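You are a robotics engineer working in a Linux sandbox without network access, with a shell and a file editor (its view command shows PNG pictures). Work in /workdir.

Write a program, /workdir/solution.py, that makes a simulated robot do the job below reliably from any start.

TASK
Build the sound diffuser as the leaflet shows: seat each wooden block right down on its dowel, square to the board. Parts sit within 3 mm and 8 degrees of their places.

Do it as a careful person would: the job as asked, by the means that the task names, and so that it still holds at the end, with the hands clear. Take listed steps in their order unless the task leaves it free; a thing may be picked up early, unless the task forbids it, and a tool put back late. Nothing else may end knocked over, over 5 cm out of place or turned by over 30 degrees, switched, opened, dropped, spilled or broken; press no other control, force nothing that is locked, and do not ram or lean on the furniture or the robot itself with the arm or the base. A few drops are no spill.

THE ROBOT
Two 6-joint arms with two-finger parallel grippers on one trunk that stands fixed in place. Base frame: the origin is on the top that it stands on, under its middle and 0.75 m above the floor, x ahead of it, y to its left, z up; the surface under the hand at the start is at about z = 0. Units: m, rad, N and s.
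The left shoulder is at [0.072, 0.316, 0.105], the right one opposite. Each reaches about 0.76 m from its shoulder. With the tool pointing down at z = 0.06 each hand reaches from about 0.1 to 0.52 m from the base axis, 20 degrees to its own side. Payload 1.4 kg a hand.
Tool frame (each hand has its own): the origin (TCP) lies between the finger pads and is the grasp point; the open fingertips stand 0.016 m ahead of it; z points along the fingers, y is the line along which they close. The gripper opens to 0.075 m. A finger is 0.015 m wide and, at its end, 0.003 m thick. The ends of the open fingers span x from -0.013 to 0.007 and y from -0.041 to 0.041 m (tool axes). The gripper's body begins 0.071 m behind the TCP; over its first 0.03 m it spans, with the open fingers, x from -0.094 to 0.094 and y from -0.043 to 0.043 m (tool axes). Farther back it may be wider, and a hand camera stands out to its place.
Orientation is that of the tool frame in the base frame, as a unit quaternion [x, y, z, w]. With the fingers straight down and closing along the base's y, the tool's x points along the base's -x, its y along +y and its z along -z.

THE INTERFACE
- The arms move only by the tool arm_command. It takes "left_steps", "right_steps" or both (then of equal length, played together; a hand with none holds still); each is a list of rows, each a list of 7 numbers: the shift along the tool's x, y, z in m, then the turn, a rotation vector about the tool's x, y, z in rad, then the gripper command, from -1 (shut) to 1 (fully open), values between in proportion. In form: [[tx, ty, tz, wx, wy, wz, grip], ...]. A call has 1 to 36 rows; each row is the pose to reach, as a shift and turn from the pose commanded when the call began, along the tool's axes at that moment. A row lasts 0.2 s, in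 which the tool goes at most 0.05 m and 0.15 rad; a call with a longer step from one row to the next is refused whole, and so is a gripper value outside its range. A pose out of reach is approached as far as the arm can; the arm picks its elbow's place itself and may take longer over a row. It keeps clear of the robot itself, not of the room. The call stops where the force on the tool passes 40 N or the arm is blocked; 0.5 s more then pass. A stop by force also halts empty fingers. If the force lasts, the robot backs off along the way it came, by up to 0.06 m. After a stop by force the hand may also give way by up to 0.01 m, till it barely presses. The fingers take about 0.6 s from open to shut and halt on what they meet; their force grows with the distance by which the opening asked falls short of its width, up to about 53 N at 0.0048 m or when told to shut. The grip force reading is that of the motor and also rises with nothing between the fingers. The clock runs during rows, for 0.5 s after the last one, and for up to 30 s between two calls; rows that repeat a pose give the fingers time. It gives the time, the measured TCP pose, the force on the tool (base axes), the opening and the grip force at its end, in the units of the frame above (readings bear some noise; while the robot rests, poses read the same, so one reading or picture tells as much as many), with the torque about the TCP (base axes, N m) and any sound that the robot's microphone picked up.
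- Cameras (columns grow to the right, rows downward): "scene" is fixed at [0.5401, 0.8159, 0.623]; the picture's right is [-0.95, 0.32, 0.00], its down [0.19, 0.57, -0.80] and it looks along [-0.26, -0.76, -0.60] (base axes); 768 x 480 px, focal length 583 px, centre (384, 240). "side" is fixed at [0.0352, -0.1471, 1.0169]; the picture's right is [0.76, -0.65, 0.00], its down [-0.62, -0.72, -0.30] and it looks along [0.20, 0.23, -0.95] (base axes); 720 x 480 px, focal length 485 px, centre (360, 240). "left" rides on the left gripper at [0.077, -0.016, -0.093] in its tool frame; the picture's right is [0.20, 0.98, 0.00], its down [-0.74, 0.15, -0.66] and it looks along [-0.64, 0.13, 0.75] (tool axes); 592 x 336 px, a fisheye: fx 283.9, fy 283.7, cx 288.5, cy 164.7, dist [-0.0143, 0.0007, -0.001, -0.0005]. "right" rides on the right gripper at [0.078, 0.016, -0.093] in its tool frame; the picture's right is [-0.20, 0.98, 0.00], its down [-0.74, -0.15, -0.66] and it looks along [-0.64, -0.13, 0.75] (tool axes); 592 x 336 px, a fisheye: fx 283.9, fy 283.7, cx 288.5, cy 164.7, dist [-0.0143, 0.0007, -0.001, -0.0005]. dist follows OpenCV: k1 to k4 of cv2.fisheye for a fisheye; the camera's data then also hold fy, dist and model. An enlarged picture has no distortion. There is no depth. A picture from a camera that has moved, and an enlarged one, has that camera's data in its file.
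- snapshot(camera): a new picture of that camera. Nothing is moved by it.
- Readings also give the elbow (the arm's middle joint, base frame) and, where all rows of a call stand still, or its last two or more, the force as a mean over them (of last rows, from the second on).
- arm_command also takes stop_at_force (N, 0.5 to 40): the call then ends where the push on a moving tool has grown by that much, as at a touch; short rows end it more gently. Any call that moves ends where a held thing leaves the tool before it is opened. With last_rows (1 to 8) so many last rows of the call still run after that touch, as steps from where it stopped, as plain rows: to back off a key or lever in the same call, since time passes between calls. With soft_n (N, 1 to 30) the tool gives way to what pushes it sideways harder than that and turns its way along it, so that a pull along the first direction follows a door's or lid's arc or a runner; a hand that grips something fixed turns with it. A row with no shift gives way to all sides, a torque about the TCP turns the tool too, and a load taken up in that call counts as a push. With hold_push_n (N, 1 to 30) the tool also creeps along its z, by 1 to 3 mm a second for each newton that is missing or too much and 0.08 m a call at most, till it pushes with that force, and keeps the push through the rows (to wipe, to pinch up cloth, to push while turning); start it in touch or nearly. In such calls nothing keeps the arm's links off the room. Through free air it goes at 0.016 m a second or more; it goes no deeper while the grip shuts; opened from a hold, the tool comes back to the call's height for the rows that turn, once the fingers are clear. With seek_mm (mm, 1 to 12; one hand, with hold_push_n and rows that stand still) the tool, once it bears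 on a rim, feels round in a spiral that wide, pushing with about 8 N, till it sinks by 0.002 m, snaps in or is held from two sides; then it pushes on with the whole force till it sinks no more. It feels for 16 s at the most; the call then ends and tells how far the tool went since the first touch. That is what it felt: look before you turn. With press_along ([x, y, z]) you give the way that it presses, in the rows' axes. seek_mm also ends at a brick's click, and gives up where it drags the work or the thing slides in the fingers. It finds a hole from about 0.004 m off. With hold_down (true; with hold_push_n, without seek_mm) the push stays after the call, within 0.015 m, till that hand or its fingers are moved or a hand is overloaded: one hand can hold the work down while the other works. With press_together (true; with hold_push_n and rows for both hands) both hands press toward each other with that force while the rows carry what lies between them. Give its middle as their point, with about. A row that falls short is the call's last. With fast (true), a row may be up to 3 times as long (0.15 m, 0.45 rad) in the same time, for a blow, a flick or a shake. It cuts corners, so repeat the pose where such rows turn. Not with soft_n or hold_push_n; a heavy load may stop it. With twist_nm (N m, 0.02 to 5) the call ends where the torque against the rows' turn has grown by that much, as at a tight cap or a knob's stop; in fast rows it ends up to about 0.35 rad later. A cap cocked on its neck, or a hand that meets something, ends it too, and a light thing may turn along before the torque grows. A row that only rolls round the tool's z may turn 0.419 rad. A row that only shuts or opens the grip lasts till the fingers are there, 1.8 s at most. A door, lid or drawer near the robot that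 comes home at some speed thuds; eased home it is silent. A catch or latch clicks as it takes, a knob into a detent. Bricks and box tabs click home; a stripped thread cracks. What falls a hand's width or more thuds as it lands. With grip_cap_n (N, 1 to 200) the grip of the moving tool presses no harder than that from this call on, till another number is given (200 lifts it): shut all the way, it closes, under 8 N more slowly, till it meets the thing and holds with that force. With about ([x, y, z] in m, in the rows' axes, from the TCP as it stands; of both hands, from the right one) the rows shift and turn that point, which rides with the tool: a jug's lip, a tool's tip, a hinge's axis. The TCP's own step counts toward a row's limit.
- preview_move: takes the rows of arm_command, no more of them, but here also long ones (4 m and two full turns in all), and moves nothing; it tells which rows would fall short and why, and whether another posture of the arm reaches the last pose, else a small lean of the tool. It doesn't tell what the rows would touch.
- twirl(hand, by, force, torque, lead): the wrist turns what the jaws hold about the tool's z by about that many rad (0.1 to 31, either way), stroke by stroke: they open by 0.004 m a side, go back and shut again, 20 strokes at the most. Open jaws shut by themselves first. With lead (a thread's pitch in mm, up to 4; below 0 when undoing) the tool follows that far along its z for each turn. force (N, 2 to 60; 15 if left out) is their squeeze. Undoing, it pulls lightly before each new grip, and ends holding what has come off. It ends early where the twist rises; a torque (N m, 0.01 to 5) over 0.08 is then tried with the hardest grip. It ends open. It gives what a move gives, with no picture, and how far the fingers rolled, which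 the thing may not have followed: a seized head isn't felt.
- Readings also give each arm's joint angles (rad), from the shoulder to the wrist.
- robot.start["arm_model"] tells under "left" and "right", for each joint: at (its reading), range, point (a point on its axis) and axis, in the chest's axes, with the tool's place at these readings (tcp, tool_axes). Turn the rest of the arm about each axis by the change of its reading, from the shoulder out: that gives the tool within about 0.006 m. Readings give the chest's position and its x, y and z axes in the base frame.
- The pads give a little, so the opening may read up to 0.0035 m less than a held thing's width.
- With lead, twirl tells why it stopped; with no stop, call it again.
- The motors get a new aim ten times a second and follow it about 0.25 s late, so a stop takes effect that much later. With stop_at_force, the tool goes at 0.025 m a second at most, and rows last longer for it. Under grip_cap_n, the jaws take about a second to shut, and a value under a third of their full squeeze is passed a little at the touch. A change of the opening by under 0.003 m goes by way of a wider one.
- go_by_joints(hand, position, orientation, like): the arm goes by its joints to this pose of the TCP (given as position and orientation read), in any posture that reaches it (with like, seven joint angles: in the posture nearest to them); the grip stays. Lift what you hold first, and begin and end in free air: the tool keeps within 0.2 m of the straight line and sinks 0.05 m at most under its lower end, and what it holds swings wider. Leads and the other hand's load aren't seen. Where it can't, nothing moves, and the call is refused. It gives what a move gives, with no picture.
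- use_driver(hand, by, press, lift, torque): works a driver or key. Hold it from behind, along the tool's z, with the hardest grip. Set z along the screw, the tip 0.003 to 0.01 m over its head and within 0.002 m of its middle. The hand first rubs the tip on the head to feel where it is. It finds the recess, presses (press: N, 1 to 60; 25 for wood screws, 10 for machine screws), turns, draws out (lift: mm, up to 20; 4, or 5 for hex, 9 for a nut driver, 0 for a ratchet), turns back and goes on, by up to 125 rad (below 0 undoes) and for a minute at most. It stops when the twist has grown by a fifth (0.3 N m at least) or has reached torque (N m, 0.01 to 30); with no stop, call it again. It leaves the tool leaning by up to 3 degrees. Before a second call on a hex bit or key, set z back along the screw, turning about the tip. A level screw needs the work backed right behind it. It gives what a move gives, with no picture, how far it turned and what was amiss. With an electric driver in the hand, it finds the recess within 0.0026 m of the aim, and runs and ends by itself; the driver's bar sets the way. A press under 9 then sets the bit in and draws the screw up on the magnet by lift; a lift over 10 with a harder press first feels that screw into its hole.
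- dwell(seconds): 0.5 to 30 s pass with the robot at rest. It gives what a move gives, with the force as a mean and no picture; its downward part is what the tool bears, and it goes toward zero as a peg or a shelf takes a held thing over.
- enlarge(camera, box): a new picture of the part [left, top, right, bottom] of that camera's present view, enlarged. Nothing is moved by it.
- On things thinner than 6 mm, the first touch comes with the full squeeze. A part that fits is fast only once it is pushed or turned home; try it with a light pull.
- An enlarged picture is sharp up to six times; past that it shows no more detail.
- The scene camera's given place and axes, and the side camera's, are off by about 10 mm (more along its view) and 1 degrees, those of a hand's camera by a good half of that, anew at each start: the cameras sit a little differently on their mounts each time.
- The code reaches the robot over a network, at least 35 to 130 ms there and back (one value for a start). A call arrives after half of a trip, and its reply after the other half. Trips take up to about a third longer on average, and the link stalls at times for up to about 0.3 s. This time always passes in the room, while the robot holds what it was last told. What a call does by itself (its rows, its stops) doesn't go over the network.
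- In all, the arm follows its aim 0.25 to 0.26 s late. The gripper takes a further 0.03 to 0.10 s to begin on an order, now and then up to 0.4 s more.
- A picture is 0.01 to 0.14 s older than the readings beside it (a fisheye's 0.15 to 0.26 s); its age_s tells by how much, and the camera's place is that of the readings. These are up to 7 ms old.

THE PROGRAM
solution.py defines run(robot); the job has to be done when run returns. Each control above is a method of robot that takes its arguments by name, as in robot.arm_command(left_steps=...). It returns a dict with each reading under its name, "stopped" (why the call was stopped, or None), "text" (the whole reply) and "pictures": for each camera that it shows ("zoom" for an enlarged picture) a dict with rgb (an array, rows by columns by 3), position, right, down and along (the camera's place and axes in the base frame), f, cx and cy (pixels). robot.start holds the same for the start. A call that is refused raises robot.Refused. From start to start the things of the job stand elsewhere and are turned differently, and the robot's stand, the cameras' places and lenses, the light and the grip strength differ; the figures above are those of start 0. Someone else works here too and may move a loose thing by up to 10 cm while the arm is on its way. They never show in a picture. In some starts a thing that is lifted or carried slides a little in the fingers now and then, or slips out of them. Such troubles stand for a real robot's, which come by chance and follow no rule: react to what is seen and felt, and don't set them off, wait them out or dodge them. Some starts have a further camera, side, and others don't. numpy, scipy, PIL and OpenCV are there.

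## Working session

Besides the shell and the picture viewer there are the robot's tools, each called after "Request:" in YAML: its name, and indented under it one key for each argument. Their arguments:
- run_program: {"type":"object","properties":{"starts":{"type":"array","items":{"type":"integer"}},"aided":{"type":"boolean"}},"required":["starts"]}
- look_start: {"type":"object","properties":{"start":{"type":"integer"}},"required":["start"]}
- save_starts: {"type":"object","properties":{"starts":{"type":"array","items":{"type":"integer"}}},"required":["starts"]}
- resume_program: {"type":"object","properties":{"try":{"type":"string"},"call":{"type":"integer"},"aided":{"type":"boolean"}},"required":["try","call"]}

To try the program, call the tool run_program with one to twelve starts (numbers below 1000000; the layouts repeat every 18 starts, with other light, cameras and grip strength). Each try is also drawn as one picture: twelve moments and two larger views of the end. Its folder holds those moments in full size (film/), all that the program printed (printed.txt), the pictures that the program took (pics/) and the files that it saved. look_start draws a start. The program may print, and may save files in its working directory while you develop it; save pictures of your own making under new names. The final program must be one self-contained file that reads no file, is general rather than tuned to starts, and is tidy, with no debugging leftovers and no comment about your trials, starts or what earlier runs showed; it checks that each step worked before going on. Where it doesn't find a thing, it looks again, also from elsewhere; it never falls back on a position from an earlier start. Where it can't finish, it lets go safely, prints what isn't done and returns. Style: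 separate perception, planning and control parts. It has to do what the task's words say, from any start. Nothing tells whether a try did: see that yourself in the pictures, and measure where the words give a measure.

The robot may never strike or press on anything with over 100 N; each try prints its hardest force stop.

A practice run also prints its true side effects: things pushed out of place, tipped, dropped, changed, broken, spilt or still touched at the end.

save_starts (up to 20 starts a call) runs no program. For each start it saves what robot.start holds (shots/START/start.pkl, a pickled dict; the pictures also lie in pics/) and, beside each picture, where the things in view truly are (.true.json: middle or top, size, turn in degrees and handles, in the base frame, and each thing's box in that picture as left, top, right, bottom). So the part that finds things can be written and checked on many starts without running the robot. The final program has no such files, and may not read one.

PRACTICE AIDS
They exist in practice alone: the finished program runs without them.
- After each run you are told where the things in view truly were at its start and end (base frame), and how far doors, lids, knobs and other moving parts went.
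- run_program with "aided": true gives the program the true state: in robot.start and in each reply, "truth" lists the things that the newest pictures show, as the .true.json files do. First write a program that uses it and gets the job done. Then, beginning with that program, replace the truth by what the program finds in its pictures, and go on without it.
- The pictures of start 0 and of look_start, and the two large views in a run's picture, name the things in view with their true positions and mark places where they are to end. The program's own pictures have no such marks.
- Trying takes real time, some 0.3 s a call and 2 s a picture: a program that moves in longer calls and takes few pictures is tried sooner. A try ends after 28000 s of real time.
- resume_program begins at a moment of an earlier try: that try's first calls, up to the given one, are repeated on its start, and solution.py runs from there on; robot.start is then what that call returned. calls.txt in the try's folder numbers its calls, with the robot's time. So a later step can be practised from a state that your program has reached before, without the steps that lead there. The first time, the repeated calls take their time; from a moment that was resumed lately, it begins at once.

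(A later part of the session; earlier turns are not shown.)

```bash
cd /workdir && cat parts/35_room.py parts/40_planning.py
```

```text
# ======================================================================================
# Perception: the room as a whole
# ======================================================================================

# The robot's own body between the arms, as boxes: the trunk, and the foot and the pole of its mast.
TRUNK = ((upright([-0.1, 0, 0.04]), np.array([0.11, 0.25, 0.05])),
         (upright([0, 0, 0.025]), np.array([0.045, 0.045, 0.025])),
         (upright([-0.03, 0, 0.3]), np.array([0.05, 0.025, 0.3])))


class Clutter:
    """Whatever else stands on the table: the space behind which too few pictures show the bare table."""

    STEP, HEIGHT = 0.01, 0.155

    def __init__(self):
        self.places = table_grid(self.STEP)[:, :, None] + np.outer(np.arange(0, self.HEIGHT + 0.06, self.STEP), UP)
        self.free = self.places[..., 2] > self.HEIGHT
        self.field = None
        self.settle([])

    def carve(self, views, bodies):
        looks, clear = np.zeros((2, *self.free.shape))
        solids = [carry(pose, box_corners(half)) for pose, half in (body.boxes[0] for body in bodies)]
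        for view in views:
            rough = cv2.morphologyEx(np.log(view.smooth + 15), cv2.MORPH_GRADIENT, np.ones((3, 3))).max(2) > 0.22
            bare = cv2.erode(view.colours["table"] * ~rough, np.ones((2, 2)))
            pixels = view.project(self.places)
            shown = view.shows(pixels, 1) & (sample(view.cover(map(view.local, solids), 2), pixels) == 0)
            looks += shown
            clear += shown & (sample(bare, pixels) > 127)
        self.free |= (clear > 0.3 * looks) | (clear > 3) & (self.places[..., 2] > 0)
        self.settle(bodies)

    def settle(self, bodies):
        """Leave out the known bodies, specks and what would float, and measure the distances to the rest."""
        for body in bodies:
            self.free |= (box_distance(*body.boxes[0], self.places[:, :, 1]) < body.surround)[..., None]
        heights = np.logical_and.accumulate(~self.free, axis=2).sum(2)
        patches = ndimage.label(heights, np.ones((3, 3)))[0]
        heights = ndimage.grey_closing(heights * (np.bincount(patches.ravel()) > 3)[patches], 3)
        standing = np.arange(self.free.shape[2]) < heights[..., None]
        self.field = (ndimage.distance_transform_edt(~standing) - ndimage.distance_transform_edt(standing)) * self.STEP

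    def distance(self, points):
        at = (points - self.places[0, 0, 0]) / self.STEP
        above = np.maximum(points[..., 2] - self.places[0, 0, -1, 2], 0)
        return ndimage.map_coordinates(self.field, np.moveaxis(at, -1, 0), order=1, mode="nearest") + above


class Room:
    """The board and the blocks that no hand holds, kept up to date from pictures."""

    SUREST = doubt([0.0005, 0.0005, 0.0002], [0.2, 0.2, 0.6])

    def __init__(self):
        self.board, self.blocks, self.clutter = None, [], Clutter()

    def bodies(self, *without):
        """The board and the blocks whose places are known."""
        blocks = [block for block in self.blocks if not block.lost and block not in without]
        return blocks if self.board is None else [self.board, *blocks]

    def boxes(self, *without):
        return [box for body in self.bodies(*without) + self.lost() for box in body.boxes] + list(TRUNK)

    def loose(self, kind=None):
        return [block for block in self.blocks if block.cell is None and not block.lost and kind in (None, block.kind)]

    def seated(self):
        return {block.cell: block for block in self.blocks if block.cell is not None}

    def lost(self):
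        return [block for block in self.blocks if block.lost]

    def missing(self):
        """The kinds of which fewer blocks are known than the leaflet uses."""
        known = [block.kind for block in self.blocks]
        return [kind for kind in LENGTHS if known.count(kind) < sum(row.count(kind) for row in PLAN)]

    def sought(self):
        return [kind for kind in LENGTHS if kind in self.missing() + [block.kind for block in self.lost()]]

    def open_cells(self, kind):
        return [cell for cell in CELLS if PLAN[cell[0]][cell[1]] == kind and cell not in self.seated()]

    def crooked(self):
        """The seated blocks that are not right down or not square to the board."""
        return [block for block in self.seated().values() if block.foot[2] > BOARD_TOP + 0.0025
                or abs(off_square(yaw_of(block.pose) - yaw_of(self.board.pose))) > np.radians(5)]

    def vague_distance(self, points):
        """How far points are from the clutter, and from where a lost block may now be."""
        distances = [box_distance(upright(block.pose[:3, 3] * [1, 1, 0]), np.array([0.12, 0.12, block.length]), points)
                     for block in self.lost()]
        return np.min([self.clutter.distance(points)] + distances, axis=0)

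    def locate(self, view, covariance, believed=None, reaches=(12, 7, 4, 2.5)):
        """Fit a view to the room, and the blocks with it. Gives the view's covariance, or None."""
        blocks = [block for block in self.blocks if not block.lost and view.shows(view.project(block.skin)).any()]
        former = {thing: thing.pose for thing in [view, *blocks]}
        free = {view: covariance, **{block: block.doubt for block in blocks}}
        edges = fit(view, [self.board, *blocks], free, reaches=reaches, believed=believed)
        confirmed = 0
        for body in edges.bodies:
            count, share = edges.support(body)
            confirmed += count * (share > 0.6)
            if body is not self.board and (count < 8 or share <= 0.6):
                body.pose = former.pop(body)
        if confirmed < 12 or confirmed < 0.35 * len(edges.owner):
            for thing, pose in former.items():
                thing.pose = pose
            return None
        for block in blocks:
            if block in former:
                block.doubt = np.diag(np.minimum(np.diag(block.doubt), np.diag(edges.doubts[block] + self.SUREST)))
        return edges.doubts[view]

    def review(self, view):
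        """Mark the blocks that a located view should show and does not, and look in it for all such."""
        for block in self.blocks:
            if view.f * WIDTH / norm(block.pose[:3, 3] - view.eye) > 16:
                in_sight, share, colour = evidence(view, block, self.bodies(block))
                if in_sight > 0.4 and share > 0.7 and colour > 0.4:
                    block.lost = False
                    self.check_way_up(view, block)
                elif in_sight > 0.4 and share < (0.55 if colour < 0.15 else 0.35):
                    block.lost = True
        if self.sought():
            for block in find_blocks(view, self.bodies(), self.sought()):
                self.enter(block)

    def check_way_up(self, view, block):
        if np.isfinite(block.way_up):
            block.way_up += hole_evidence(view, block, self.bodies(block))
        if block.way_up < 0:
            block.pose, block.way_up = block.pose @ frame(turn([np.pi, 0, 0])), -block.way_up

    def seek_fallen(self, views, points):
        """Look round some points for the lost and missing blocks, however they may lie."""
        area = np.column_stack([points.min(0), points.max(0)])[:2].ravel()
        for kind in self.sought():
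            block = find_fallen(views, kind, self.bodies(), area)
            if block is not None:
                for view in views:
                    self.check_way_up(view, block)
                self.enter(block)

    def enter(self, found):
        """Take a block that was found for the nearest lost one of its kind, or for one that was missing."""
        same = [block for block in self.lost() if block.kind == found.kind]
        if same:
            block = min(same, key=lambda block: norm(block.pose[:3, 3] - found.pose[:3, 3]))
            block.lost = False
            if block.cell is None or norm(block.pose[:3, 3] - found.pose[:3, 3]) > 0.003:
                block.pose, block.doubt, block.cell = found.pose, found.doubt, None
                block.way_up = min(block.way_up, found.way_up)
        elif found.kind in self.missing():
            self.blocks.append(found)
            self.clutter.settle(self.bodies())

    def collect(self, views):
        """Find the blocks in located views, and keep those that the views together bear out best."""
        for view in views:
            self.blocks += find_blocks(view, self.bodies())
        for _ in range(2):
            for view in views:
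                self.locate(view, doubt(0.002, 0.3), reaches=(6, 4, 2.5))
        credits = {block: sum(credit(view, block, self.bodies(block)) for view in views) for block in self.blocks}
        self.blocks = []
        for block in sorted(credits, key=credits.get, reverse=True):
            if credits[block] > 0 and block.kind in self.missing():
                self.blocks.append(block)
        self.clutter.carve(views, self.bodies())


# ======================================================================================
# Planning: grips, ways through the room, and places to look from
# ======================================================================================

PAD = np.array([-0.001, 0.0, 0.007])  # the middle of what the pads touch, in the tool frame
PAD_DEPTH = 0.009  # so far below a block's top the fingertips stay over the next shorter kind
TILTS = np.radians([-30, -20, -10, 0, 10, 18, 26, 34, 41, 47])
FINGERS_DOWN = np.diag([-1.0, 1.0, -1.0])
QUARTERS = frame(turn(np.outer(np.arange(4) * np.pi / 2, UP)))
OPEN, AJAR = 0.058, 0.049
HOVER, LIFT = 0.05, 0.025
DOWEL_CLEAR = DOWEL_TOP - BOARD_TOP + 0.005  # so far above its seat a block passes over the dowel


def pointing(position, heading, tilt):
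    """The tool with its fingers down, then tilted so that their tips lead in the heading's direction."""
    return frame(turn(UP * heading) @ turn([0, -tilt, 0]) @ FINGERS_DOWN, position)


def grips_on(block):
    """The tool's poses in the block's frame, by attitude and quarter turn: from above for a block that
    stands, else from all round with the camera to either side."""
    if block.stands:
        tools = [pointing(UP * (block.length / 2 - PAD_DEPTH), 0, tilt) for tilt in TILTS]
    else:
        inner = block.half - 0.011
        tools = [pointing(np.zeros(3), 0, tilt) @ upright(np.zeros(3), roll)
                 for tilt in np.linspace(0, np.pi, 25) for roll in (0, np.pi)]
        tools = [shifted(tool, np.clip(-0.1 * tool[:3, 2], -inner, inner)) for tool in tools]
    return QUARTERS @ np.array(tools)[:, None] @ frame(position=-PAD)


def backed(tool, distance):
    return tool @ upright(-UP * distance)


def crowding(clearance, wanted):
    return (np.maximum(wanted - clearance, 0) / wanted) ** 2


class Space:
    """The room as one arm finds it, with a given opening and load."""

    def __init__(self, room, arm, opening, load=None, grip=None, without=(), other_balls=()):
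        self.room, self.arm = room, arm
        self.shape = gripper_balls(opening, SIDES[arm.side])
        if load is not None:
            skin = carry(inverse(grip), box_skin(load.half))
            self.shape = np.vstack([self.shape, np.column_stack([skin, np.zeros(len(skin))])])
        self.boxes = room.boxes(load, *without)
        self.boxes += [(upright([*each.linkage.base, 0.07]), np.array([0.045, 0.045, 0.07])) for each in (arm, arm.other)]
        self.boxes += [(upright(ball[:3]), np.full(3, 0.8 * ball[3])) for ball in other_balls if ball[3] > 0.025]

    def clearances(self, angles):
        """For each posture: the gap to the known things and the table, and the gap to what is known less
        well, which is the clutter and how near the gripper may come to its own upper arm."""
        tools, joints, _ = self.arm.linkage.forward(angles)
        upper_arm = balls_along(joints[:, 1], joints[:, 2], 8, 0.055)[:, :, None]
        bulk = self.shape[self.shape[:, 3] > 0.012]
        own_gaps = np.linalg.norm(carry(tools, bulk[:, :3])[:, None] - upper_arm[..., :3], axis=3) - bulk[:, 3] - upper_arm[..., 3]
        tools = nudged(tools, self.arm.calibration.error(angles))
        forearm = balls_along(joints[:, 2], joints[:, 3], 5, 0.045)
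        points = np.concatenate([carry(tools, self.shape[:, :3]), forearm[..., :3]], 1)
        radii = np.broadcast_to(np.r_[self.shape[:, 3], forearm[0, :, 3]], points.shape[:2])
        gaps = np.minimum(points[..., 2] - radii, 0.04)
        for pose, half in self.boxes:
            reach = np.abs(pose[:3, :3]) @ half + 0.04
            near = np.ones(gaps.shape, bool)
            for axis in range(3):
                near &= np.abs(points[..., axis] - pose[axis, 3]) < reach[axis] + radii
            if near.any():
                gaps[near] = np.minimum(gaps[near], box_distance(pose, half, points[near]) - radii[near])
        return gaps.min(1), np.minimum((self.room.vague_distance(points) - radii).min(1), own_gaps.min((1, 2)))

    def postures(self, tools):
        return self.arm.linkage.solve(self.arm.calibration.read(tools))

    def strain(self, tools, wanted=0.012, least=0.001):
        """How unwelcome each pose of the tool is; infinite where it cannot be taken."""
        angles = self.postures(tools.reshape(-1, 4, 4))
        slack = self.arm.linkage.slack(angles)
        strain = np.full(len(angles), np.inf)
        able = slack > 0.03
        if able.any():
            gap, clutter_gap = self.clearances(angles[able])
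            strain[able] = np.where(gap < least, np.inf, 2 * crowding(slack[able], 0.15) + 2 * crowding(gap, wanted)
                                    + np.minimum(crowding(clutter_gap, 0.015), 6))
        blame = np.zeros(len(angles))
        for mishap in self.arm.mishaps:
            twists = twist_between(mishap, tools.reshape(-1, 4, 4)) / np.repeat([0.03, 0.4], 3)
            blame += np.exp(-(twists ** 2).sum(1))
        return np.where(blame > 1.5, np.inf, strain + 3 * blame).reshape(tools.shape[:-2])

    def toll(self, start, end, length, least):
        gap, clutter_gap = self.clearances(start + np.outer(np.linspace(0, 1, int(length / 0.012) + 3), end - start))
        if gap.min() < least:
            return np.inf
        return length * (25 * crowding(gap, 0.022).mean() + 6 * crowding(clutter_gap, 0.02).mean())

    def waypoints(self, ends):
        """Free postures above the two ends of a way, and some all round."""
        chance = np.random.default_rng(0)
        found = []
        for tool in nudged(self.arm.linkage.forward(ends)[0], self.arm.calibration.error(ends)):
            outward = unit(np.r_[tool[:2, 3] - self.arm.linkage.base, 0])
            twists = [np.r_[UP * rise, np.cross(outward, UP) * tilt]
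                      for rise in (0.03, 0.06, 0.09, 0.12, 0.15) for tilt in (0, 0.25, 0.5)]
            twists += [np.r_[chance.uniform([-0.07, -0.07, 0.01], [0.07, 0.07, 0.16]),
                             np.cross(outward, UP) * chance.uniform(0, 0.6)] for _ in range(16)]
            found.append(self.postures(nudged(tool, np.array(twists))))
        found.append(self.postures(np.array([
            pointing([*self.arm.linkage.base + out * np.array([np.cos(way), np.sin(way)]), height], way, 0.65)
            for way in np.arange(-1.6, 1.7, 0.4) for out, height in ((0.24, 0.27), (0.36, 0.25))])))
        found = np.vstack(found)
        found = found[self.arm.linkage.slack(found) > 0.04]
        return found[self.clearances(found)[0] > 0.008]

    def routes(self, start, goal):
        """Lists of postures that lead from one to the other, straight in the joints between them, best first."""
        ends = np.array([start, goal])
        least = min(0.005, self.clearances(ends)[0].min() - 0.001)
        nodes = np.vstack([ends, self.waypoints(ends)])
        lengths = np.linalg.norm((nodes[:, None] - nodes) * [0.35, 0.35, 0.3, 0.2, 0.15, 0.1], axis=2)
        costs, tried = 1.3 * lengths + 0.08, np.zeros(lengths.shape, bool)
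        for attempt in range(400):
            usable = np.where(tried | (attempt % 80 < 79), costs, np.inf)
            totals, previous = dijkstra(usable, indices=1, return_predecessors=True)
            if np.isinf(totals[0]):
                continue
            path = [0]
            while path[-1] != 1:
                path.append(previous[path[-1]])
            untried = [(a, b) for a, b in zip(path, path[1:]) if not tried[a, b]]
            if not untried:
                yield nodes[path]
                costs[path[:-1], path[1:]] = costs[path[1:], path[:-1]] = np.inf
                costs[path[1:-1]] += 1
            for a, b in untried:
                tried[a, b] = tried[b, a] = True
                costs[a, b] = costs[b, a] = lengths[a, b] + 0.05 + self.toll(nodes[a], nodes[b], lengths[a, b], least)


def high_postures(arm):
    """A spread of postures well above the table, on the arm's own side, with the camera looking down."""
    linkage = arm.linkage
    angles = np.random.default_rng(0).uniform(*(linkage.limits + [0.12, -0.12]).T, (60000, 6))
    tools = np.concatenate([linkage.forward(some)[0] for some in np.array_split(angles, 12)])
    x, y, z = tools[:, :3, 3].T
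    out = np.linalg.norm(tools[:, :2, 3] - linkage.base, axis=1)
    return angles[(x > 0.14) & (x < 0.42) & (y * SIDES[arm.side] > 0) & (out > 0.16) & (out < 0.4) & (z > 0.18)
                  & (z < 0.33) & (tools[:, 2, 2] < -0.35) & ((tools @ arm.mount)[:, 2, 2] < -0.3)
                  & (linkage.slack(angles) > 0.1) & (np.abs(angles[:, 0]) < 1.7)]


def viewpoints(room, arm, points, count):
    """Postures from which the hand's camera together sees the points best."""
    need = np.ones(len(points))
    gap, clutter_gap = Space(room, arm, OPEN).clearances(arm.lookouts)
    angles = arm.lookouts[(gap > 0.035) & (clutter_gap > 0.03)]
    cameras = nudged(arm.linkage.forward(angles)[0], arm.calibration.error(angles)) @ arm.mount
    local = carry(inverse(cameras), points)
    distance = np.linalg.norm(local, axis=2)
    steep = (cameras[:, None, 2, 3] - points[:, 2]) / distance
    worth = arm.blank.shows(arm.blank.pixels(local), 20) * steep * np.minimum(0.33 / distance, 1)
    worth *= np.exp(-0.04 * np.linalg.norm(angles - arm.angles, axis=1))[:, None]
    chosen = []
    for _ in range(min(count, len(angles))):
        best = (worth @ need).argmax()
        chosen.append(angles[best])
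        need *= 1 - 0.75 * worth[best]
        worth[np.linalg.norm(cameras[:, :3, 3] - cameras[best, :3, 3], axis=1) < 0.05] = 0
    return chosen
```

```bash
cd /workdir && cat parts/45_choosing.py parts/50_control.py
```

```text
# ======================================================================================
# Planning: which block goes where next, and in which hand
# ======================================================================================

DETOUR = 5.0  # the strain that is worth setting a block down and gripping it anew
TILT_STRAINS = 0.5 * ((TILTS[:, None] - 0.3) / 0.4) ** 2
MIDDLE = np.array([0.24, 0.0])  # a part of the table that both hands reach well


def gap_to(block, poses, others):
    """The gap between a block at each of these poses and the nearest of some other blocks."""
    points = carry(poses, box_skin(block.half))
    return np.min([box_distance(other.pose, other.half, points).min(1) for other in others]
                  + [np.ones(len(poses))], axis=0)


def way_in(room, block, cell):
    """Three shifts from a seat: a roomy gate, a stop beside the neighbours, and a stop right over it; or None.

    The block comes down a little aside, away from its neighbours, as low as they let it.
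    """
    seat = room.board.seat(cell, block.length)
    neighbours = [other for other in room.blocks if other is not block and norm(other.pose[:2, 3] - seat[:2, 3]) < 0.09]
    if gap_to(block, seat[None], neighbours)[0] < -0.004:
        return None
    rises = np.arange(DOWEL_CLEAR, 0.13, 0.005)
    options = []
    for x, y in itertools.product((-1, 0, 1), repeat=2):
        aside = seat[:3, :3] @ [x, y, 0]
        near, far = (gap_to(block, shifted(seat, np.outer(rises, UP) + size * aside), neighbours) for size in (0.004, 0.012))
        stop = max(np.flatnonzero(near < 0.0045), default=-1) + 1
        roomy = [(k, 0.012) for k in range(stop + 3, len(rises)) if (far[stop:] > 0.0045).all() and far[k] > 0.011]
        roomy += [(k, 0.004) for k in range(stop + 3, len(rises)) if near[k] > 0.011]
        if roomy:
            gate, size = min(roomy)
            options.append((3 * stop + gate + 0.1 * norm(aside), rises[gate] * UP + size * aside,
                            rises[stop] * UP + 0.004 * aside, rises[stop] * UP))
    return min(options, key=lambda option: option[0])[1:] if options else None


class Move:
    """One block taken by one hand and set down again, on a cell of the board or on the table."""

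    def __init__(self, strain, arm, block, grip, goal, cell=None):
        self.strain, self.arm, self.block, self.grip, self.goal, self.cell = strain, arm, block, grip, goal, cell


def easiest(moves):
    return min((move for move in moves if np.isfinite(move.strain)), key=lambda move: move.strain, default=None)


class Chooser:
    """Weighs grips for taking and for setting down. Strains come as arrays by attitude and quarter turn."""

    def __init__(self, room, arms):
        self.room, self.arms = room, arms

    def handling(self, arm, tools, *without):
        """The strain of coming to each of these poses, and of lifting a block from it."""
        stops = [tools, backed(tools, HOVER / 2), backed(tools, HOVER), shifted(tools, UP * LIFT)]
        space = Space(self.room, arm, OPEN, without=without)
        return np.max([space.strain(stop, least=0.002) for stop in stops], axis=0)

    def taking(self, arm, block, pose, *without):
        strain = self.handling(arm, pose @ grips_on(block), block, *without)
        return strain + TILT_STRAINS if block.stands else strain

    def can_take(self, block, *without):
        return any(np.isfinite(self.taking(arm, block, block.pose, *without).min()) for arm in self.arms)

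    def seating(self, arm, block, cell):
        tools, shifts = self.room.board.seat(cell, block.length) @ grips_on(block), way_in(self.room, block, cell)
        if shifts is None:
            return np.full(tools.shape[:2], np.inf)
        stops = [tools, backed(tools, HOVER / 2)] + [shifted(tools, shift) for shift in shifts]
        return Space(self.room, arm, AJAR, without=(block,)).strain(np.array(stops), wanted=0.009).max(0) + TILT_STRAINS

    @staticmethod
    def join(arm, block, taking, setting, goal, cell=None):
        """The least strained move with one attitude at both ends."""
        total = taking.min(1) + setting.min(1)
        attitude = total.argmin()
        quarter = taking[attitude].argmin()
        goal = goal @ QUARTERS[setting[attitude].argmin() - quarter]
        return Move(total[attitude], arm, block, grips_on(block)[attitude, quarter], goal, cell)

    def next_move(self, kind):
        """A move that stands a fallen block up, seats one of this kind, or gets one nearer to that; or None."""
        for block in self.room.loose():
            move = None if block.stands else self.righting(block)
            if move is not None:
                return move
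        move = self.seating_move([block for block in self.room.loose(kind) if block.stands], self.room.open_cells(kind))
        return move or self.making_room([block for block in self.room.loose(kind) if not self.can_take(block)])

    def seating_move(self, blocks, cells):
        """The first move of the easiest way to share these blocks out to these cells; or None."""
        if not blocks:
            return None
        taking = {(arm, block): self.taking(arm, block, block.pose) for arm in self.arms for block in blocks}
        seating = {(arm, cell): self.seating(arm, blocks[0], cell) for arm in self.arms for cell in cells}
        moves = {(block, cell): min((self.join(arm, block, taking[arm, block], seating[arm, cell],
                                               self.room.board.seat(cell, block.length), cell) for arm in self.arms),
                                    key=lambda move: move.strain) for block in blocks for cell in cells}
        pairs = min((list(zip(blocks, order)) for order in itertools.permutations(cells)),
                    key=lambda pairs: sum(min(moves[pair].strain, 2 * DETOUR) for pair in pairs))
        for block, cell in sorted(pairs, key=lambda pair: (moves[pair].strain > DETOUR, pair[1][0])):
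            options = [moves[block, cell]]
            if options[0].strain > DETOUR:
                options += self.relays(block, taking, {arm: seating[arm, cell] for arm in self.arms})
            if easiest(options):
                return easiest(options)
        return None

    def spots(self, block, near, count, room=0.045):
        """Places on the table with so much room round them, a spread of those nearest to a point."""
        places = table_grid(0.02, (0.14, 0.46, -0.45, 0.55)).reshape(-1, 3) + UP * 0.01
        gaps = np.min([box_distance(*box, places) for box in self.room.boxes(block)]
                      + [self.room.vague_distance(places) - 0.015], axis=0)
        worth = 3 * np.minimum(gaps, room + 0.035) - np.linalg.norm(places[:, :2] - near, axis=1)
        worth[gaps < room] = -np.inf
        found = []
        while len(found) < count and np.isfinite(worth.max()):
            found.append(places[worth.argmax(), :2])
            worth[np.linalg.norm(places[:, :2] - found[-1], axis=1) < 0.05] = -np.inf
        return found

    def standing_poses(self, block, near, count, yaws=(0, np.pi / 4)):
        return [upright([*spot, block.length / 2], yaw) for spot in self.spots(block, near, count) for yaw in yaws]

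    def resting_poses(self, block, near):
        """Free poses for the block on the table, standing and lying, turned every way."""
        yaws = np.arange(12) * np.pi / 6
        lying = [upright([*spot, WIDTH / 2], yaw) @ frame(turn([0, np.pi / 2, 0]))
                 for spot in self.spots(block, near, 6, norm(block.half[1:]) + 0.017) for yaw in yaws]
        return np.array(self.standing_poses(block, near, 8, yaws) + lying).reshape(-1, 4, 4)

    def righting(self, block):
        """A move that stands a fallen block on the table, or lays it so that a hand then can; or None."""
        grips, rests = grips_on(block), self.resting_poses(block, (MIDDLE + block.pose[:2, 3]) / 2)
        standing = rests[:, 2, 2] > 0.5
        if not standing.any():
            return None
        setting = {arm: np.array([self.handling(arm, rests @ grip, block) for grip in grips[:, 0]]) for arm in self.arms}
        onward = np.min([strain + strain[:, standing].min(1, keepdims=True) for strain in setting.values()], axis=(0, 1))
        onward = np.where(standing, 0, onward + 2.0)
        moves = []
        for arm in self.arms:
            taking = self.taking(arm, block, block.pose)
            total = taking.min(1, keepdims=True) + setting[arm] + onward
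            attitude, rest = np.unravel_index(total.argmin(), total.shape)
            quarter = taking[attitude].argmin()
            moves.append(Move(total.min(), arm, block, grips[attitude, quarter], rests[rest] @ QUARTERS[-quarter]))
        return easiest(moves)

    def setting_down(self, arm):
        """A move that puts the held block on the table as it is gripped, standing if it can be; or None."""
        rests = self.resting_poses(arm.held, (arm.pose[:2, 3] + arm.linkage.base) / 2 + [0.05, 0])
        if not len(rests):
            return None
        goals = (rests[:, None] @ QUARTERS).reshape(-1, 4, 4)
        strains = self.handling(arm, goals @ arm.grip) + DETOUR * (goals[:, 2, 2] < 0.5)
        strains += np.linalg.norm(goals[:, :2, 3] - arm.pose[:2, 3], axis=1)
        return easiest([Move(strains.min(), arm, arm.held, arm.grip, goals[strains.argmin()])])

    def relays(self, block, taking, seating):
        """Moves to spots on the table from which a hand can then seat the block."""
        moves = []
        for spot in self.standing_poses(block, MIDDLE, 8):
            there = {arm: self.taking(arm, block, spot) for arm in self.arms}
            onward = min((there[arm].min(1) + seating[arm].min(1)).min() for arm in self.arms)
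            for arm in self.arms:
                moves.append(self.join(arm, block, taking[arm, block], there[arm], spot))
                moves[-1].strain += onward + 2.0
        return moves

    def making_room(self, blocks):
        """A move that takes a standing block out of the way of one that cannot be gripped; or None."""
        moves = []
        for block, other in itertools.product(blocks, self.room.loose()):
            if (other is block or not other.stands or norm(other.pose[:2, 3] - block.pose[:2, 3]) > 0.18
                    or not self.can_take(block, other)):
                continue
            for arm in self.arms:
                taking = self.taking(arm, other, other.pose)
                moves += [self.join(arm, other, taking, self.taking(arm, other, spot), spot)
                          for spot in self.standing_poses(other, MIDDLE, 12)
                          if np.isfinite(taking.min()) and norm(spot[:2, 3] - block.pose[:2, 3]) > 0.16]
        return easiest(moves)


# ======================================================================================
# Control: one arm with its gripper and camera
# ======================================================================================


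class Setback(Exception):
    """A step did not work; the job takes stock and tries again."""


class Arm:
    """Moves one arm to poses in the room, as its calibration says that they must be read."""

    ROW_SHIFT, ROW_TURN, CALL_ROWS = 0.035, 0.12, 26
    OUT_OF_REACH = "out of reach"

    def __init__(self, robot, side, readings):
        self.robot, self.side, self.readings = robot, side, readings
        self.linkage = Linkage(readings["arm_model"][side], frame_of(readings["chest axes"], readings["chest position"]))
        self.calibration = Calibration(self.linkage)
        self.first_picture = readings["pictures"][side]
        self.mount = inverse(self.read) @ View(self.first_picture).given
        self.lookouts = high_postures(self)
        self.asked_opening = FULL_OPENING
        self.other = None
        self.aim = self.read
        self.held = self.grip = self.first_grip = None
        self.mishaps = []  # poses of the tool that were aimed at when something went wrong

    @property
    def read(self):
        rotation = Rotation.from_quat(self.readings[self.side + "_orientation"]).as_matrix()
        return frame(rotation, self.readings[self.side + "_position"])

    @property
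    def angles(self):
        return self.linkage.solve(self.read)

    @property
    def pose(self):
        return self.calibration.true(self.read)

    @property
    def opening(self):
        return self.readings[self.side + "_grip_width"]

    @property
    def grips(self):
        return abs(self.opening - WIDTH) < 0.004

    @property
    def blank(self):
        """A view of the hand's camera that only tells which parts of it the gripper leaves free."""
        return self.view_of(self.first_picture)

    def view_of(self, picture):
        view = View(picture)
        view.pose = self.pose @ self.mount
        Fingers(self.opening).mask_in(view, self.mount, 0.0015)
        return view

    def link_balls(self, count):
        """Balls in the room that cover so many of the links: turret, upper arm and forearm."""
        joints = self.linkage.forward(self.angles)[1]
        foot = np.array([[*self.linkage.base, 0.03]])
        links = zip((foot, joints[:, 1], joints[:, 2]), (joints[:, 1], joints[:, 2], joints[:, 3]), (2, 6, 6)[:count])
        return np.vstack([balls_along(*link, 0.05)[0] for link in links])

    def balls(self):
        """Balls in the room that cover the whole arm as it stands."""
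        gripper = gripper_balls(self.opening, SIDES[self.side])
        gripper[:, :3] = carry(self.pose, gripper[:, :3])
        return np.vstack([gripper, self.link_balls(3)])

    def rows(self, start, poses):
        """A call's rows through these poses, their turns running on past half a circle."""
        steps = inverse(start) @ poses
        turns = turn_of(steps)
        for before, after in zip(turns, turns[1:]):
            if norm(after - before) > np.pi:
                after -= 2 * np.pi * unit(after)
        grip = np.full(len(steps), 2 * self.asked_opening / FULL_OPENING - 1)
        return {self.side + "_steps": np.column_stack([steps[:, :3, 3], turns, grip]).tolist()}

    def can_follow(self, postures):
        """Whether a way through these postures keeps clear of the robot itself, by its own reckoning."""
        lengths = np.r_[0, np.cumsum(np.linalg.norm(np.diff(postures, axis=0), axis=1))]
        along = np.linspace(0, lengths[-1], 31)[1:]
        poses = self.linkage.forward(np.column_stack([np.interp(along, lengths, joint) for joint in postures.T]))[0]
        try:
            return "would meet" not in self.robot.preview_move(**self.rows(self.read, poses))["text"]
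        except self.robot.Refused:
            return True

    def play(self, poses, **options):
        """Send rows through these poses as they are to be read. Gives the reason of a stop, if any."""
        self.aim = self.read
        for some in np.array_split(poses, -(-len(poses) // self.CALL_ROWS)):
            try:
                reply = self.robot.arm_command(**self.rows(self.aim, some), **options)
            except self.robot.Refused as refusal:
                raise Setback(f"a move of the {self.side} arm was refused: {refusal}") from refusal
            self.readings.update(reply)
            stopped = reply["stopped"] or (self.OUT_OF_REACH if self.OUT_OF_REACH in reply["text"] else None)
            self.aim = self.read if stopped else some[-1]
            if self.held is not None and not self.grips:
                raise Setback(f"the {self.held.kind} block left the {self.side} hand")
            if stopped:
                return stopped
        return None

    def follow(self, postures):
        """Go through postures in free air, easing into and out of each."""
        poses = []
        for start, end in zip(postures, postures[1:]):
            tools = self.linkage.forward(start + np.outer(np.linspace(0, 1, 21), end - start))[0]
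            steps = twist_between(tools[:-1], tools[1:]).reshape(-1, 2, 3)
            count = int(1.6 * 20 * (np.linalg.norm(steps, axis=2) / [self.ROW_SHIFT, self.ROW_TURN]).max()) + 2
            shares = (1 - np.cos(np.linspace(0, np.pi, count + 1)[1:])) / 2
            poses += list(self.linkage.forward(start + np.outer(shares, end - start))[0])
        stopped = self.play(np.array(poses + poses[-1:] * 2))
        if stopped:
            raise Setback(f"the {self.side} arm was stopped on its way: {stopped}")

    def slide(self, goal, pace=0.012, **options):
        """Go straight to a pose, `pace` metres a row. Gives the reason of a stop, if any."""
        start = self.pose
        twist = twist_between(start, goal)
        count = int(max(norm(twist[:3]), 0.2 * norm(twist[3:])) / pace) + 1
        poses = self.calibration.read(between(start, goal, np.arange(1, count + 1) / count))
        return self.play(np.concatenate([poses, poses[[-1, -1]]]), **options)

    def miss(self, goal, point):
        """How far a point of the tool's frame is from where the goal puts it, height counting less
        and every degree of the tool's turn as half a millimetre."""
        pose = self.pose
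        shift = (carry(pose, point) - carry(goal, point)) * [1, 1, 0.4]
        return max(norm(shift), 0.03 * norm(twist_between(pose, goal)[3:]))

    def settle(self, goal, within, point=PAD):
        """Take out by the readings what the joints' friction left of the way."""
        for _ in range(5):
            miss = self.miss(goal, point)
            if miss < within:
                return
            stopped = self.slide(between(self.pose, goal, [0.75 if miss < 0.002 else 1.0])[0])
            if stopped == self.OUT_OF_REACH:
                return
            if stopped:
                raise Setback(f"the {self.side} hand met something: {stopped}")

    def relax(self):
        """Take back what was commanded beyond the thing that the tool bears on."""
        self.play(np.array([self.read @ inverse(self.aim) @ self.read]))

    def set_opening(self, opening):
        self.asked_opening = opening
        self.play(np.array([self.read] * 3))
```

```bash
cd /workdir && cat parts/30_finding.py
```

```text
# ======================================================================================
# Perception: finding the board, the blocks and the fingers
# ======================================================================================

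# Brightness, red over green and green over blue, as logarithms and against the bare table:
# the usual value and its spread.
COLOURS = {"table": ((-0.05, 0.00, 0.00), (0.16, 0.030, 0.045)),
           "shade": ((-0.55, 0.02, 0.02), (0.28, 0.045, 0.060)),
           "board": ((-0.35, -0.16, -0.26), (0.28, 0.030, 0.040)),
           "strip": ((-0.25, 0.81, -0.15), (0.30, 0.150, 0.060)),
           "short top": ((0.42, -0.08, -0.02), (0.15, 0.050, 0.055)),
           "short side": ((-0.72, 0.07, 0.16), (0.28, 0.040, 0.080)),
           "medium top": ((-0.10, 0.32, 0.47), (0.20, 0.065, 0.160)),
           "medium side": ((-1.15, 0.47, 0.74), (0.33, 0.070, 0.180)),
           "long top": ((-0.25, -0.63, -0.24), (0.30, 0.120, 0.045)),
           "long side": ((-1.25, -0.55, -0.14), (0.30, 0.140, 0.080)),
           "longest top": ((-0.55, 0.14, -0.04), (0.20, 0.050, 0.050)),
           "longest side": ((-1.55, 0.27, 0.14), (0.28, 0.060, 0.085))}
WORK_AREA = (-0.04, 0.68, -0.66, 0.70)
STANDING = doubt([0.01, 0.01, 1e-5], [1e-3, 1e-3, 10])


def table_grid(step, area=WORK_AREA):
    x, y = np.meshgrid(np.arange(area[0], area[1], step), np.arange(area[2], area[3], step), indexing="ij")
    return np.stack([x, y, np.zeros_like(x)], -1)


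def tones(view):
    logs = np.log(cv2.GaussianBlur(np.float32(view.rgb), (0, 0), 0.8) + 4)
    return np.dstack([logs.mean(2), logs[..., 0] - logs[..., 1], logs[..., 1] - logs[..., 2]])


def table_tone(views):
    """The colour of the bare table to one camera."""
    found = [np.array([[4.7, 0.27, 0.3]])]
    for view in views:
        pixels = view.project(table_grid(0.01, (0.06, 0.48, -0.36, 0.40)))
        values = sample(tones(view), pixels[view.shows(pixels)])
        found.append(values[(np.abs(values - [4.8, 0.27, 0.33]) < [0.9, 0.17, 0.22]).all(1)])
    return np.median(np.vstack(found), axis=0)


def classify(view, table):
    """Give the view, for every material, a picture of how likely each pixel shows it (0 to 255)."""
    values = (tones(view) - table).astype(np.float32)
    odds = {}
    for name, (usual, spread) in COLOURS.items():
        distance = (((values - np.float32(usual)) / np.float32(spread)) ** 2).sum(2)
        odds[name] = (1 + distance / 6) ** -4.5 / np.float32(np.prod(spread)) ** 0.5
    total = sum(odds.values()) + 0.03
    odds["table"] = odds["table"] + odds["shade"]
    odds.update({kind: odds[kind + " top"] + odds[kind + " side"] for kind in LENGTHS})
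    view.colours = {name: np.uint8(255 * odds[name] / total) for name in ("table", "board", "strip", "short top", *LENGTHS)}
    view.colours["dark"] = np.uint8(255 * np.clip(-0.6 - 2.5 * values[..., 0], 0, 1))


def likelihood(view, material, points):
    pixels = view.project(points)
    return sample(view.colours[material], pixels) / 255 * view.shows(pixels, 0)


def align(view, bodies, span, others=()):
    """Turn the view by up to `span` radians to where most of the bodies' edges meet the picture's."""
    logs = np.log(view.smooth + 15)
    gx, gy = cv2.Sobel(logs, -1, 1, 0) / 8, cv2.Sobel(logs, -1, 0, 1) / 8
    doubled = np.dstack([(gx * gx - gy * gy).sum(2), (2 * gx * gy).sum(2)])
    size = np.linalg.norm(doubled, axis=2, keepdims=True) + 1e-9
    doubled *= np.minimum(np.sqrt(size), 0.08) / size
    for reach, count in ((span, 17), (span / 5, 9)):
        edges = Edges(view, bodies, others, spacing=10)
        if len(edges.owner) < 10:
            return
        points, _, normals = edges.seen()
        wanted = np.column_stack([normals[:, 0] ** 2 - normals[:, 1] ** 2, 2 * normals[:, 0] * normals[:, 1]])
        angles = np.linspace(-reach, reach, count)
        field = cv2.GaussianBlur(doubled, (0, 0), max(1.0, 0.6 * view.f * (angles[1] - angles[0])))
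        turns = turn(list(itertools.product(angles, angles, angles[::2])))
        scores = [(sample(field, view.pixels(view.local(points) @ some)) * wanted).sum((1, 2))
                  for some in np.array_split(turns, 6)]
        view.pose = view.pose @ frame(turns[np.concatenate(scores).argmax()])


def find_board(view):
    """The board's pose by this view's own camera data; or None."""
    view.pose = view.given.copy()
    places = table_grid(0.006, (0.15, 0.58, -0.42, 0.45)).reshape(-1, 1, 3)
    ticks = np.arange(-2, 3) * PITCH
    ring = [[*xy, 0] for t in (-0.09, 0.09) for s in (-0.12, 0.12) for xy in ((s, t), (t, s))]
    marks = (("board", 1.0, [[x, y, BOARD_TOP] for x in ticks for y in ticks]),
             ("board", -0.5, ring),
             ("strip", 0.3, [[STRIP[0] + 0.004, y, BOARD_TOP] for y in ticks[1:4]]),
             ("short top", 0.3, [[*xy, DOWEL_TOP] for xy in CELLS.values()]))
    scores = sum(weight * likelihood(view, material, places + points).mean(1) for material, weight, points in marks)
    for _ in range(3):
        place = places[scores.argmax()]
        if scores.max() < 0.25:
            break
        scores[np.linalg.norm(places - place, axis=2)[:, 0] < 0.03] = 0
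        for yaw in (0.0, -0.2, 0.2):
            board = Board(upright(place[0], yaw))
            view.pose = view.given.copy()
            align(view, [board], 0.012 / norm(view.eye - place))
            edges = fit(view, [board], {board: doubt(0.02, 5)}, reaches=(12, 8, 6, 4, 2.5))
            board.pose, view.pose = view.given @ inverse(view.pose) @ board.pose, view.given.copy()
            count, share = edges.support()
            if count > 0.6 * edges.total[0] and share > 0.72 and lean_of(board.pose) < 0.17:
                return board.pose
    return None


def colour_share(view, block, others):
    """How much of the block's faces shows its colour, over the points that nothing hides."""
    eye = carry(inverse(block.pose), view.eye)
    points, weights = [], []
    for axis, sign in itertools.product(range(3), (-1, 1)):
        facing = (sign * eye[axis] - block.half[axis]) / norm(eye)
        if facing > 0:
            face = np.array(list(itertools.product([sign], *[(-0.7, -0.25, 0.25, 0.7)] * 2)))
            points.append(np.roll(face, axis, axis=1) * block.half)
            weights.append(np.full(16, facing))
    if not points:
        return 0.0
    points, weights = carry(block.pose, np.vstack(points)), np.concatenate(weights)
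    weights *= view.shows(view.project(points))
    for other in others:
        weights *= ~other.hides(view.eye, points)
    return float(likelihood(view, block.kind, points) @ weights / max(weights.sum(), 1e-6))


def outline_contrast(view, half, rotation, places):
    """For a box at each of many places: how much the colour changes across its edges."""
    eye = (view.eye - places.mean(0)) @ rotation
    points, tangents, _ = box_outline(half, eye, 0.014 / norm(eye)) @ rotation.T
    across = 0.003 * unit(np.cross(tangents, points + places.mean(0) - view.eye))
    sides = [view.project(places[:, None] + points + sign * across) for sign in (-1, 1)]
    change = np.log((sample(view.smooth, sides[0]) + 12) / (sample(view.smooth, sides[1]) + 12))
    return (np.minimum(np.linalg.norm(change, axis=2), 0.45) * view.shows(sides[0])).mean(1) / 0.45


def block_guesses(view, kind, known):
    """Likely poses of a block of this kind standing on the table that the known bodies leave unexplained."""
    half = Block(kind, None).half
    places = table_grid(0.004).reshape(-1, 3) + UP * half[2]
    places = places[likelihood(view, kind, places + UP * half[2]) > 0.3]
    places = places[np.linalg.norm(places - view.eye, axis=1) < 0.003 * view.f]
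    for body in known:
        places = places[~body.hides(view.eye, places + UP * half[2], 0.001)]
    probes = np.array([[x, y, half[2]] for x in (-0.011, 0.011) for y in (-0.011, 0.011)] + [[0, 0, 0]])
    colour = likelihood(view, kind, places[:, None] + probes).mean(1)
    places, colour = places[colour > 0.4], colour[colour > 0.4]
    guesses = []
    tiles = np.floor(places[:, :2] / 0.05) @ [1000, 1]
    for tile in np.unique(tiles):
        here = tiles == tile
        for rotation in turn(np.outer(np.radians(np.arange(0, 90, 9)), UP)):
            scores = outline_contrast(view, half, rotation, places[here]) * np.sqrt(colour[here])
            guesses.append((scores.max(), frame(rotation, places[here][scores.argmax()])))
    return [(score, Block(kind, pose)) for score, pose in guesses if score > 0.33]


def evidence(view, block, others):
    """The share of the block's outline in sight, the share of that which is there, and its colour share."""
    edges = Edges(view, [block], others, spacing=4)
    if len(edges.owner) < 12:
        return 0.0, 0.0, 0.0
    edges.search(3)
    count, share = edges.support(tolerance=1.5)
    return count / edges.total[0], share, colour_share(view, block, others)


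def credit(view, block, others):
    """How much a view speaks for a block, or against it."""
    in_sight, share, colour = evidence(view, block, others)
    return in_sight * (share + min(colour, 0.6) - 0.9) * min(1.0, view.f * WIDTH / norm(block.top - view.eye) / 30)


def table_round(view, block, others):
    """How much of what shows round a block is the table."""
    ways = np.linspace(0, 2 * np.pi, 24, endpoint=False)
    radius = norm((np.abs(block.pose[:3, :3]) @ block.half)[:2]) + 0.005
    points = block.pose[:3, 3] * [1, 1, 0] + radius * np.column_stack([np.cos(ways), np.sin(ways), 0 * ways])
    clear = view.shows(view.project(points))
    for body in [block, *others]:
        clear &= ~body.hides(view.eye, points)
    return float(likelihood(view, "table", points)[clear].mean()) if clear.sum() > 3 else 1.0


def find_blocks(view, known, kinds=tuple(LENGTHS)):
    """The blocks standing on the table that a located view shows besides the known bodies."""
    guesses = sorted((guess for kind in kinds for guess in block_guesses(view, kind, known)),
                     key=lambda guess: -guess[0])
    found, tried = [], []
    for _, block in guesses:
        others = list(known) + found
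        place = block.pose[:3, 3].copy()
        if (sum(kind == block.kind and norm(place - at) < 0.015 for kind, at in tried) >= 2
                or any(body.hides(view.eye, place[None] * [1, 1, 2], -0.002)[0] for body in others)):
            continue
        tried.append((block.kind, place))
        size = view.f * WIDTH / norm(place - view.eye)
        fit(view, [block], {block: STANDING}, others, (np.clip(size / 8, 3, 14), np.clip(size / 16, 3, 7), 2.5))
        in_sight, share, colour = evidence(view, block, others)
        if (in_sight > 0.55 and share > 0.7 and colour > 0.5 and table_round(view, block, others) > 0.3
                and not any(overlap(block, body) for body in others)):
            found.append(block)
    return found


def overlap(block, body):
    return box_distance(*body.boxes[0], carry(block.pose, box_skin(block.half * 0.8))).min() < 0


def likeness(view, kind, poses, others, blur):
    """For a block at each of many poses: how well its edges and its colour agree with the picture, where
    nothing hides them, looking `blur` metres to each side of an edge."""
    half, axes = Block(kind, None).half, np.eye(3)
    marks = [(share * axes[along] + s * axes[along - 1] + t * axes[along - 2], axes[along], s * axes[along - 1],
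              t * axes[along - 2])
             for along, s, t, share in itertools.product(range(3), (-1, 1), (-1, 1), (-0.55, 0.55))]
    corners, tangents, *faces = np.transpose(marks, (1, 0, 2))
    points, back = carry(poses, corners * half), transposed(poses[:, :3, :3])
    rays = unit(points - view.eye)
    facing = sum(((face @ back) * rays).sum(2) < 0 for face in faces)
    across = np.cross(tangents @ back, rays)
    weights = (facing > 0) * np.linalg.norm(across, axis=2) * (tangents @ half)
    across = unit(across) * np.sign((across * (sum(faces) @ back)).sum(2, keepdims=True))
    inside, outside = view.project(points - blur * across), view.project(points + blur * across)
    weights *= view.shows(inside) & view.shows(outside)
    for other in others:
        weights[weights > 0] *= ~other.hides(view.eye, points[weights > 0])
    change = np.linalg.norm(np.log((sample(view.smooth, inside) + 12) / (sample(view.smooth, outside) + 12)), axis=2)
    within, without = (sample(view.colours[kind], pixels) / 255 for pixels in (inside, outside))
    sharp = np.tanh(change / 0.35) * (0.3 + 0.7 * within)
    scores = np.where(facing == 1, sharp + within - 0.5 * without - 0.7, 0.5 * (sharp + within + without) - 0.7)
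    return (scores * weights).sum(1) / half.sum() / 6


def fallen_places(views, kind, known, area):
    """Places over an area where the views together show a colour of this kind that no known block explains."""
    grid = table_grid(0.008, area)[:, :, None] + np.outer(np.arange(0.004, 0.16, 0.008), UP)
    votes, counts = np.zeros(grid.shape[:3]), np.ones(grid.shape[:3])
    for view in views:
        clear = view.shows(view.project(grid))
        for body in known:
            beyond = 2.0 if getattr(body, "kind", None) == kind else 1.0
            clear[clear] = ~body.hides(view.eye, view.eye + beyond * (grid[clear] - view.eye))
        votes += clear * likelihood(view, kind, grid)
        counts += clear
    votes = ndimage.uniform_filter(votes / counts, 3)
    places = []
    while len(places) < 3 and votes.max() > 0.2:
        near = np.linalg.norm(grid - grid.reshape(-1, 3)[votes.argmax()], axis=3) < 0.02 + LENGTHS[kind] / 2
        places.append(grid[near & (votes > 0.7 * votes.max())])
        votes[near] = 0
    return places


def find_fallen(views, kind, known, area):
    """A block of this kind in any attitude over an area, from located views; or None.

    A swarm of poses is bred toward those that all the views bear out.
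    """
    chance = np.random.default_rng(0)
    for places in fallen_places(views, kind, known, area):
        others = [body for body in known if isinstance(body, Block) and norm(body.pose[:2, 3] - places[0, :2]) < 0.2]
        poses = frame(Rotation.from_quat(chance.normal(size=(6000, 4))).as_matrix(), chance.choice(places, 6000))
        for blur, kept in ((0.006, 150), (0.005, 80), (0.004, 40), (0.003, 20), (0.002, 10), (0.0015, 1)):
            scores = sum(likeness(view, kind, poses, others, blur) for view in views)
            best = poses[np.argsort(-scores)[:kept]]
            poses = nudged(np.repeat(best, 2400 // kept, 0), chance.normal(size=(2400, 6)) * blur * np.repeat([0.6, 25], 3))
        block = Block(kind, best[0])
        block.doubt, block.way_up = doubt(0.002, 3), 0.0
        for view in views:
            block.doubt = fit(view, [block], {block: block.doubt}, known, (4, 2.5)).doubts[block] + doubt(0.0004, 0.4)
        if sum(credit(view, block, known) for view in views) > 0.4 and not any(overlap(block, body) for body in known):
            block.loosen(0.002, 3)
            return block
    return None


def hole_evidence(view, block, others):
    """How strongly a view says that the hole is at the block's foot (above zero) or at its top (below)."""
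    eye = carry(inverse(block.pose), view.eye)
    end = np.sign(eye[2])
    size = view.f * 2 * DOWEL_RADIUS * (abs(eye[2]) - block.half[2]) / norm(eye) ** 2
    ways = np.linspace(0, 2 * np.pi, 12, endpoint=False)
    ring = np.column_stack([np.cos(ways), np.sin(ways), 0 * ways])
    points = carry(block.pose, np.vstack([0.0025 * ring, 0.009 * ring]) + end * block.half * UP)
    if size < 5 or not view.shows(view.project(points)).all() or any(body.hides(view.eye, points).any() for body in others):
        return 0.0
    inner, outer = np.log(sample(view.smooth, view.project(points)).mean(1) + 5).reshape(2, -1)
    return -end * np.clip((np.percentile(outer - inner, 25) - 0.15) / 0.12, -1, 1) * min(size / 12, 1)


def find_slide(view, block, pinch, others):
    """Where a held block is now if it has slid between the pads, as it does mostly downward; else None."""
    down = unit(np.cross(pinch[:3, 1], np.cross(-UP, pinch[:3, 1])))
    edges = Edges(view, [block], others, spacing=8)
    points, _, normals = edges.seen()
    across = np.abs(edges.placed()[1] @ pinch[:3, 1]) > 0.7  # only such edges tell much about a slide
    weights = np.where(across, 1.0, 0.5)
    for other in others:
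        weights *= ~other.hides(view.eye, points + 0.012 * down)
    if weights[across].sum() < 5:
        return None
    slides = np.array(list(itertools.product(np.arange(-8, 9) * 0.0007, np.arange(-5, 24) * 0.0007,
                                             np.radians(np.arange(-12, 13) * 0.8))))
    twists = slides @ block_diag([np.cross(down, pinch[:3, 1]), down], pinch[:3, 1])
    moves = nudged(pinch, twists) @ inverse(pinch)
    pixels = view.project(carry(moves, points))
    logs = np.log(view.smooth + 12)
    change = np.linalg.norm(sample(logs, pixels + 1.6 * normals) - sample(logs, pixels - 1.6 * normals), axis=2)
    wooden = sample(np.maximum(view.colours[block.kind], view.colours["dark"]), pixels - 2.5 * normals) / 255
    contrast = np.where(view.shows(pixels), np.tanh(change / 0.35) * (0.3 + 0.7 * wooden) + 0.5 * (wooden - 1), 0.5)
    unusual = np.abs(slides[:, 0]) / 0.05 + np.maximum(-slides[:, 1], 0) / 0.05 + np.abs(slides[:, 2]) / 1.2
    scores = contrast @ weights / weights.sum() - unusual
    still = (np.abs(slides) < [0.001, 0.001, 0.02]).all(1)
    return moves[scores.argmax()] @ block.pose if scores.max() > scores[still].max() + 0.04 else None


class Fingers:
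    """The outline of the two fingers as their hand's camera sees them, in the tool frame."""

    # x, y beyond half the opening, z
    OUTER = np.array([[0.0057, 0.0029, 0.0153], [0.0057, 0.0074, -0.0112], [0.0057, 0.0188, -0.0392]])
    INNER = np.array([[-0.0043, -0.0001, 0.0143], [-0.0333, 0.0008, -0.0192]])
    END = np.array([[0.0046, 0.0005, 0.0157], [0.0046, 0.0025, 0.0157]])
    ROOT = np.array([[0.0057, 0.033, -0.072], [0.0057, 0.002, -0.072], [-0.09, 0.033, -0.072], [-0.09, 0.002, -0.072]])

    def __init__(self, opening):
        self.opening, self.pose = opening, np.eye(4)

    def on_side(self, points, side):
        return (points + [0, self.opening / 2, 0]) * [1, side, 1]

    def outline(self, eye, pixel):
        lines = ((self.OUTER[:2], 7), (self.OUTER[1:], 7), (self.INNER, 9), (self.END, 3))
        parts = []
        for side, (ends, count) in itertools.product((1, -1), lines):
            start, end = self.on_side(ends, side)
            parts += [[start + (end - start) * (k + 0.5) / count, unit(end - start), np.zeros(3)] for k in range(count)]
        return np.array(parts).transpose(1, 0, 2)

    def hides(self, eye, points, grow=0.0):
        return np.zeros(len(points), bool)

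    def mask_in(self, view, mount, margin):
        """Leave the gripper out of its own camera's picture."""
        pieces = [self.on_side(np.vstack(rows), side) for side in (1, -1)
                  for rows in ((self.OUTER[:2], self.INNER, self.END), (self.OUTER[1:], self.INNER[1:], self.ROOT))]
        pieces.append(np.array(list(itertools.product((0.02, -0.1), (-0.06, 0.06), (-0.071, -0.16)))))
        view.mask([carry(inverse(mount), piece) for piece in pieces], margin * view.f / 0.11)


def find_mount(pictures, mount, opening):
    """The hand camera's true place in the tool frame, from pictures of the same part of its view; or None.

    The fingers are the only dark thing that stays put, so the brightest of the pictures shows them best.
    """
    view = View({**pictures[0], "rgb": np.max([picture["rgb"] for picture in pictures], axis=0)})
    view.pose = mount
    fingers = Fingers(opening)
    points, tangents, _ = fingers.outline(None, None)
    pixels = view.project(points)
    inward = np.vstack([finger.mean(0) - finger for finger in np.split(pixels, 2)])
    normals = unit(view.project(points + 1e-4 * tangents) - pixels)[:, ::-1] * [1, -1]
    normals *= np.sign((normals * inward).sum(1))[:, None] * 0.0012 * view.f / 0.11
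    steps = np.arange(-0.018, 0.0181, 0.0015)
    shifts = np.array(list(itertools.product(steps, repeat=3)))
    pixels = view.project(points + shifts[:, None])
    brightness = np.log(view.smooth.mean(2) + 10)
    contrast = np.clip(sample(brightness, pixels - normals) - sample(brightness, pixels + normals), -0.6, 0.6)
    fingers.pose = upright(shifts[contrast.mean(1).argmax()])
    edges = fit(view, [fingers], {fingers: doubt(0.005, 0.01)}, reaches=(4, 2.5))
    return shifted(mount, -fingers.pose[:3, 3]) if edges.support()[1] > 0.75 else None
```

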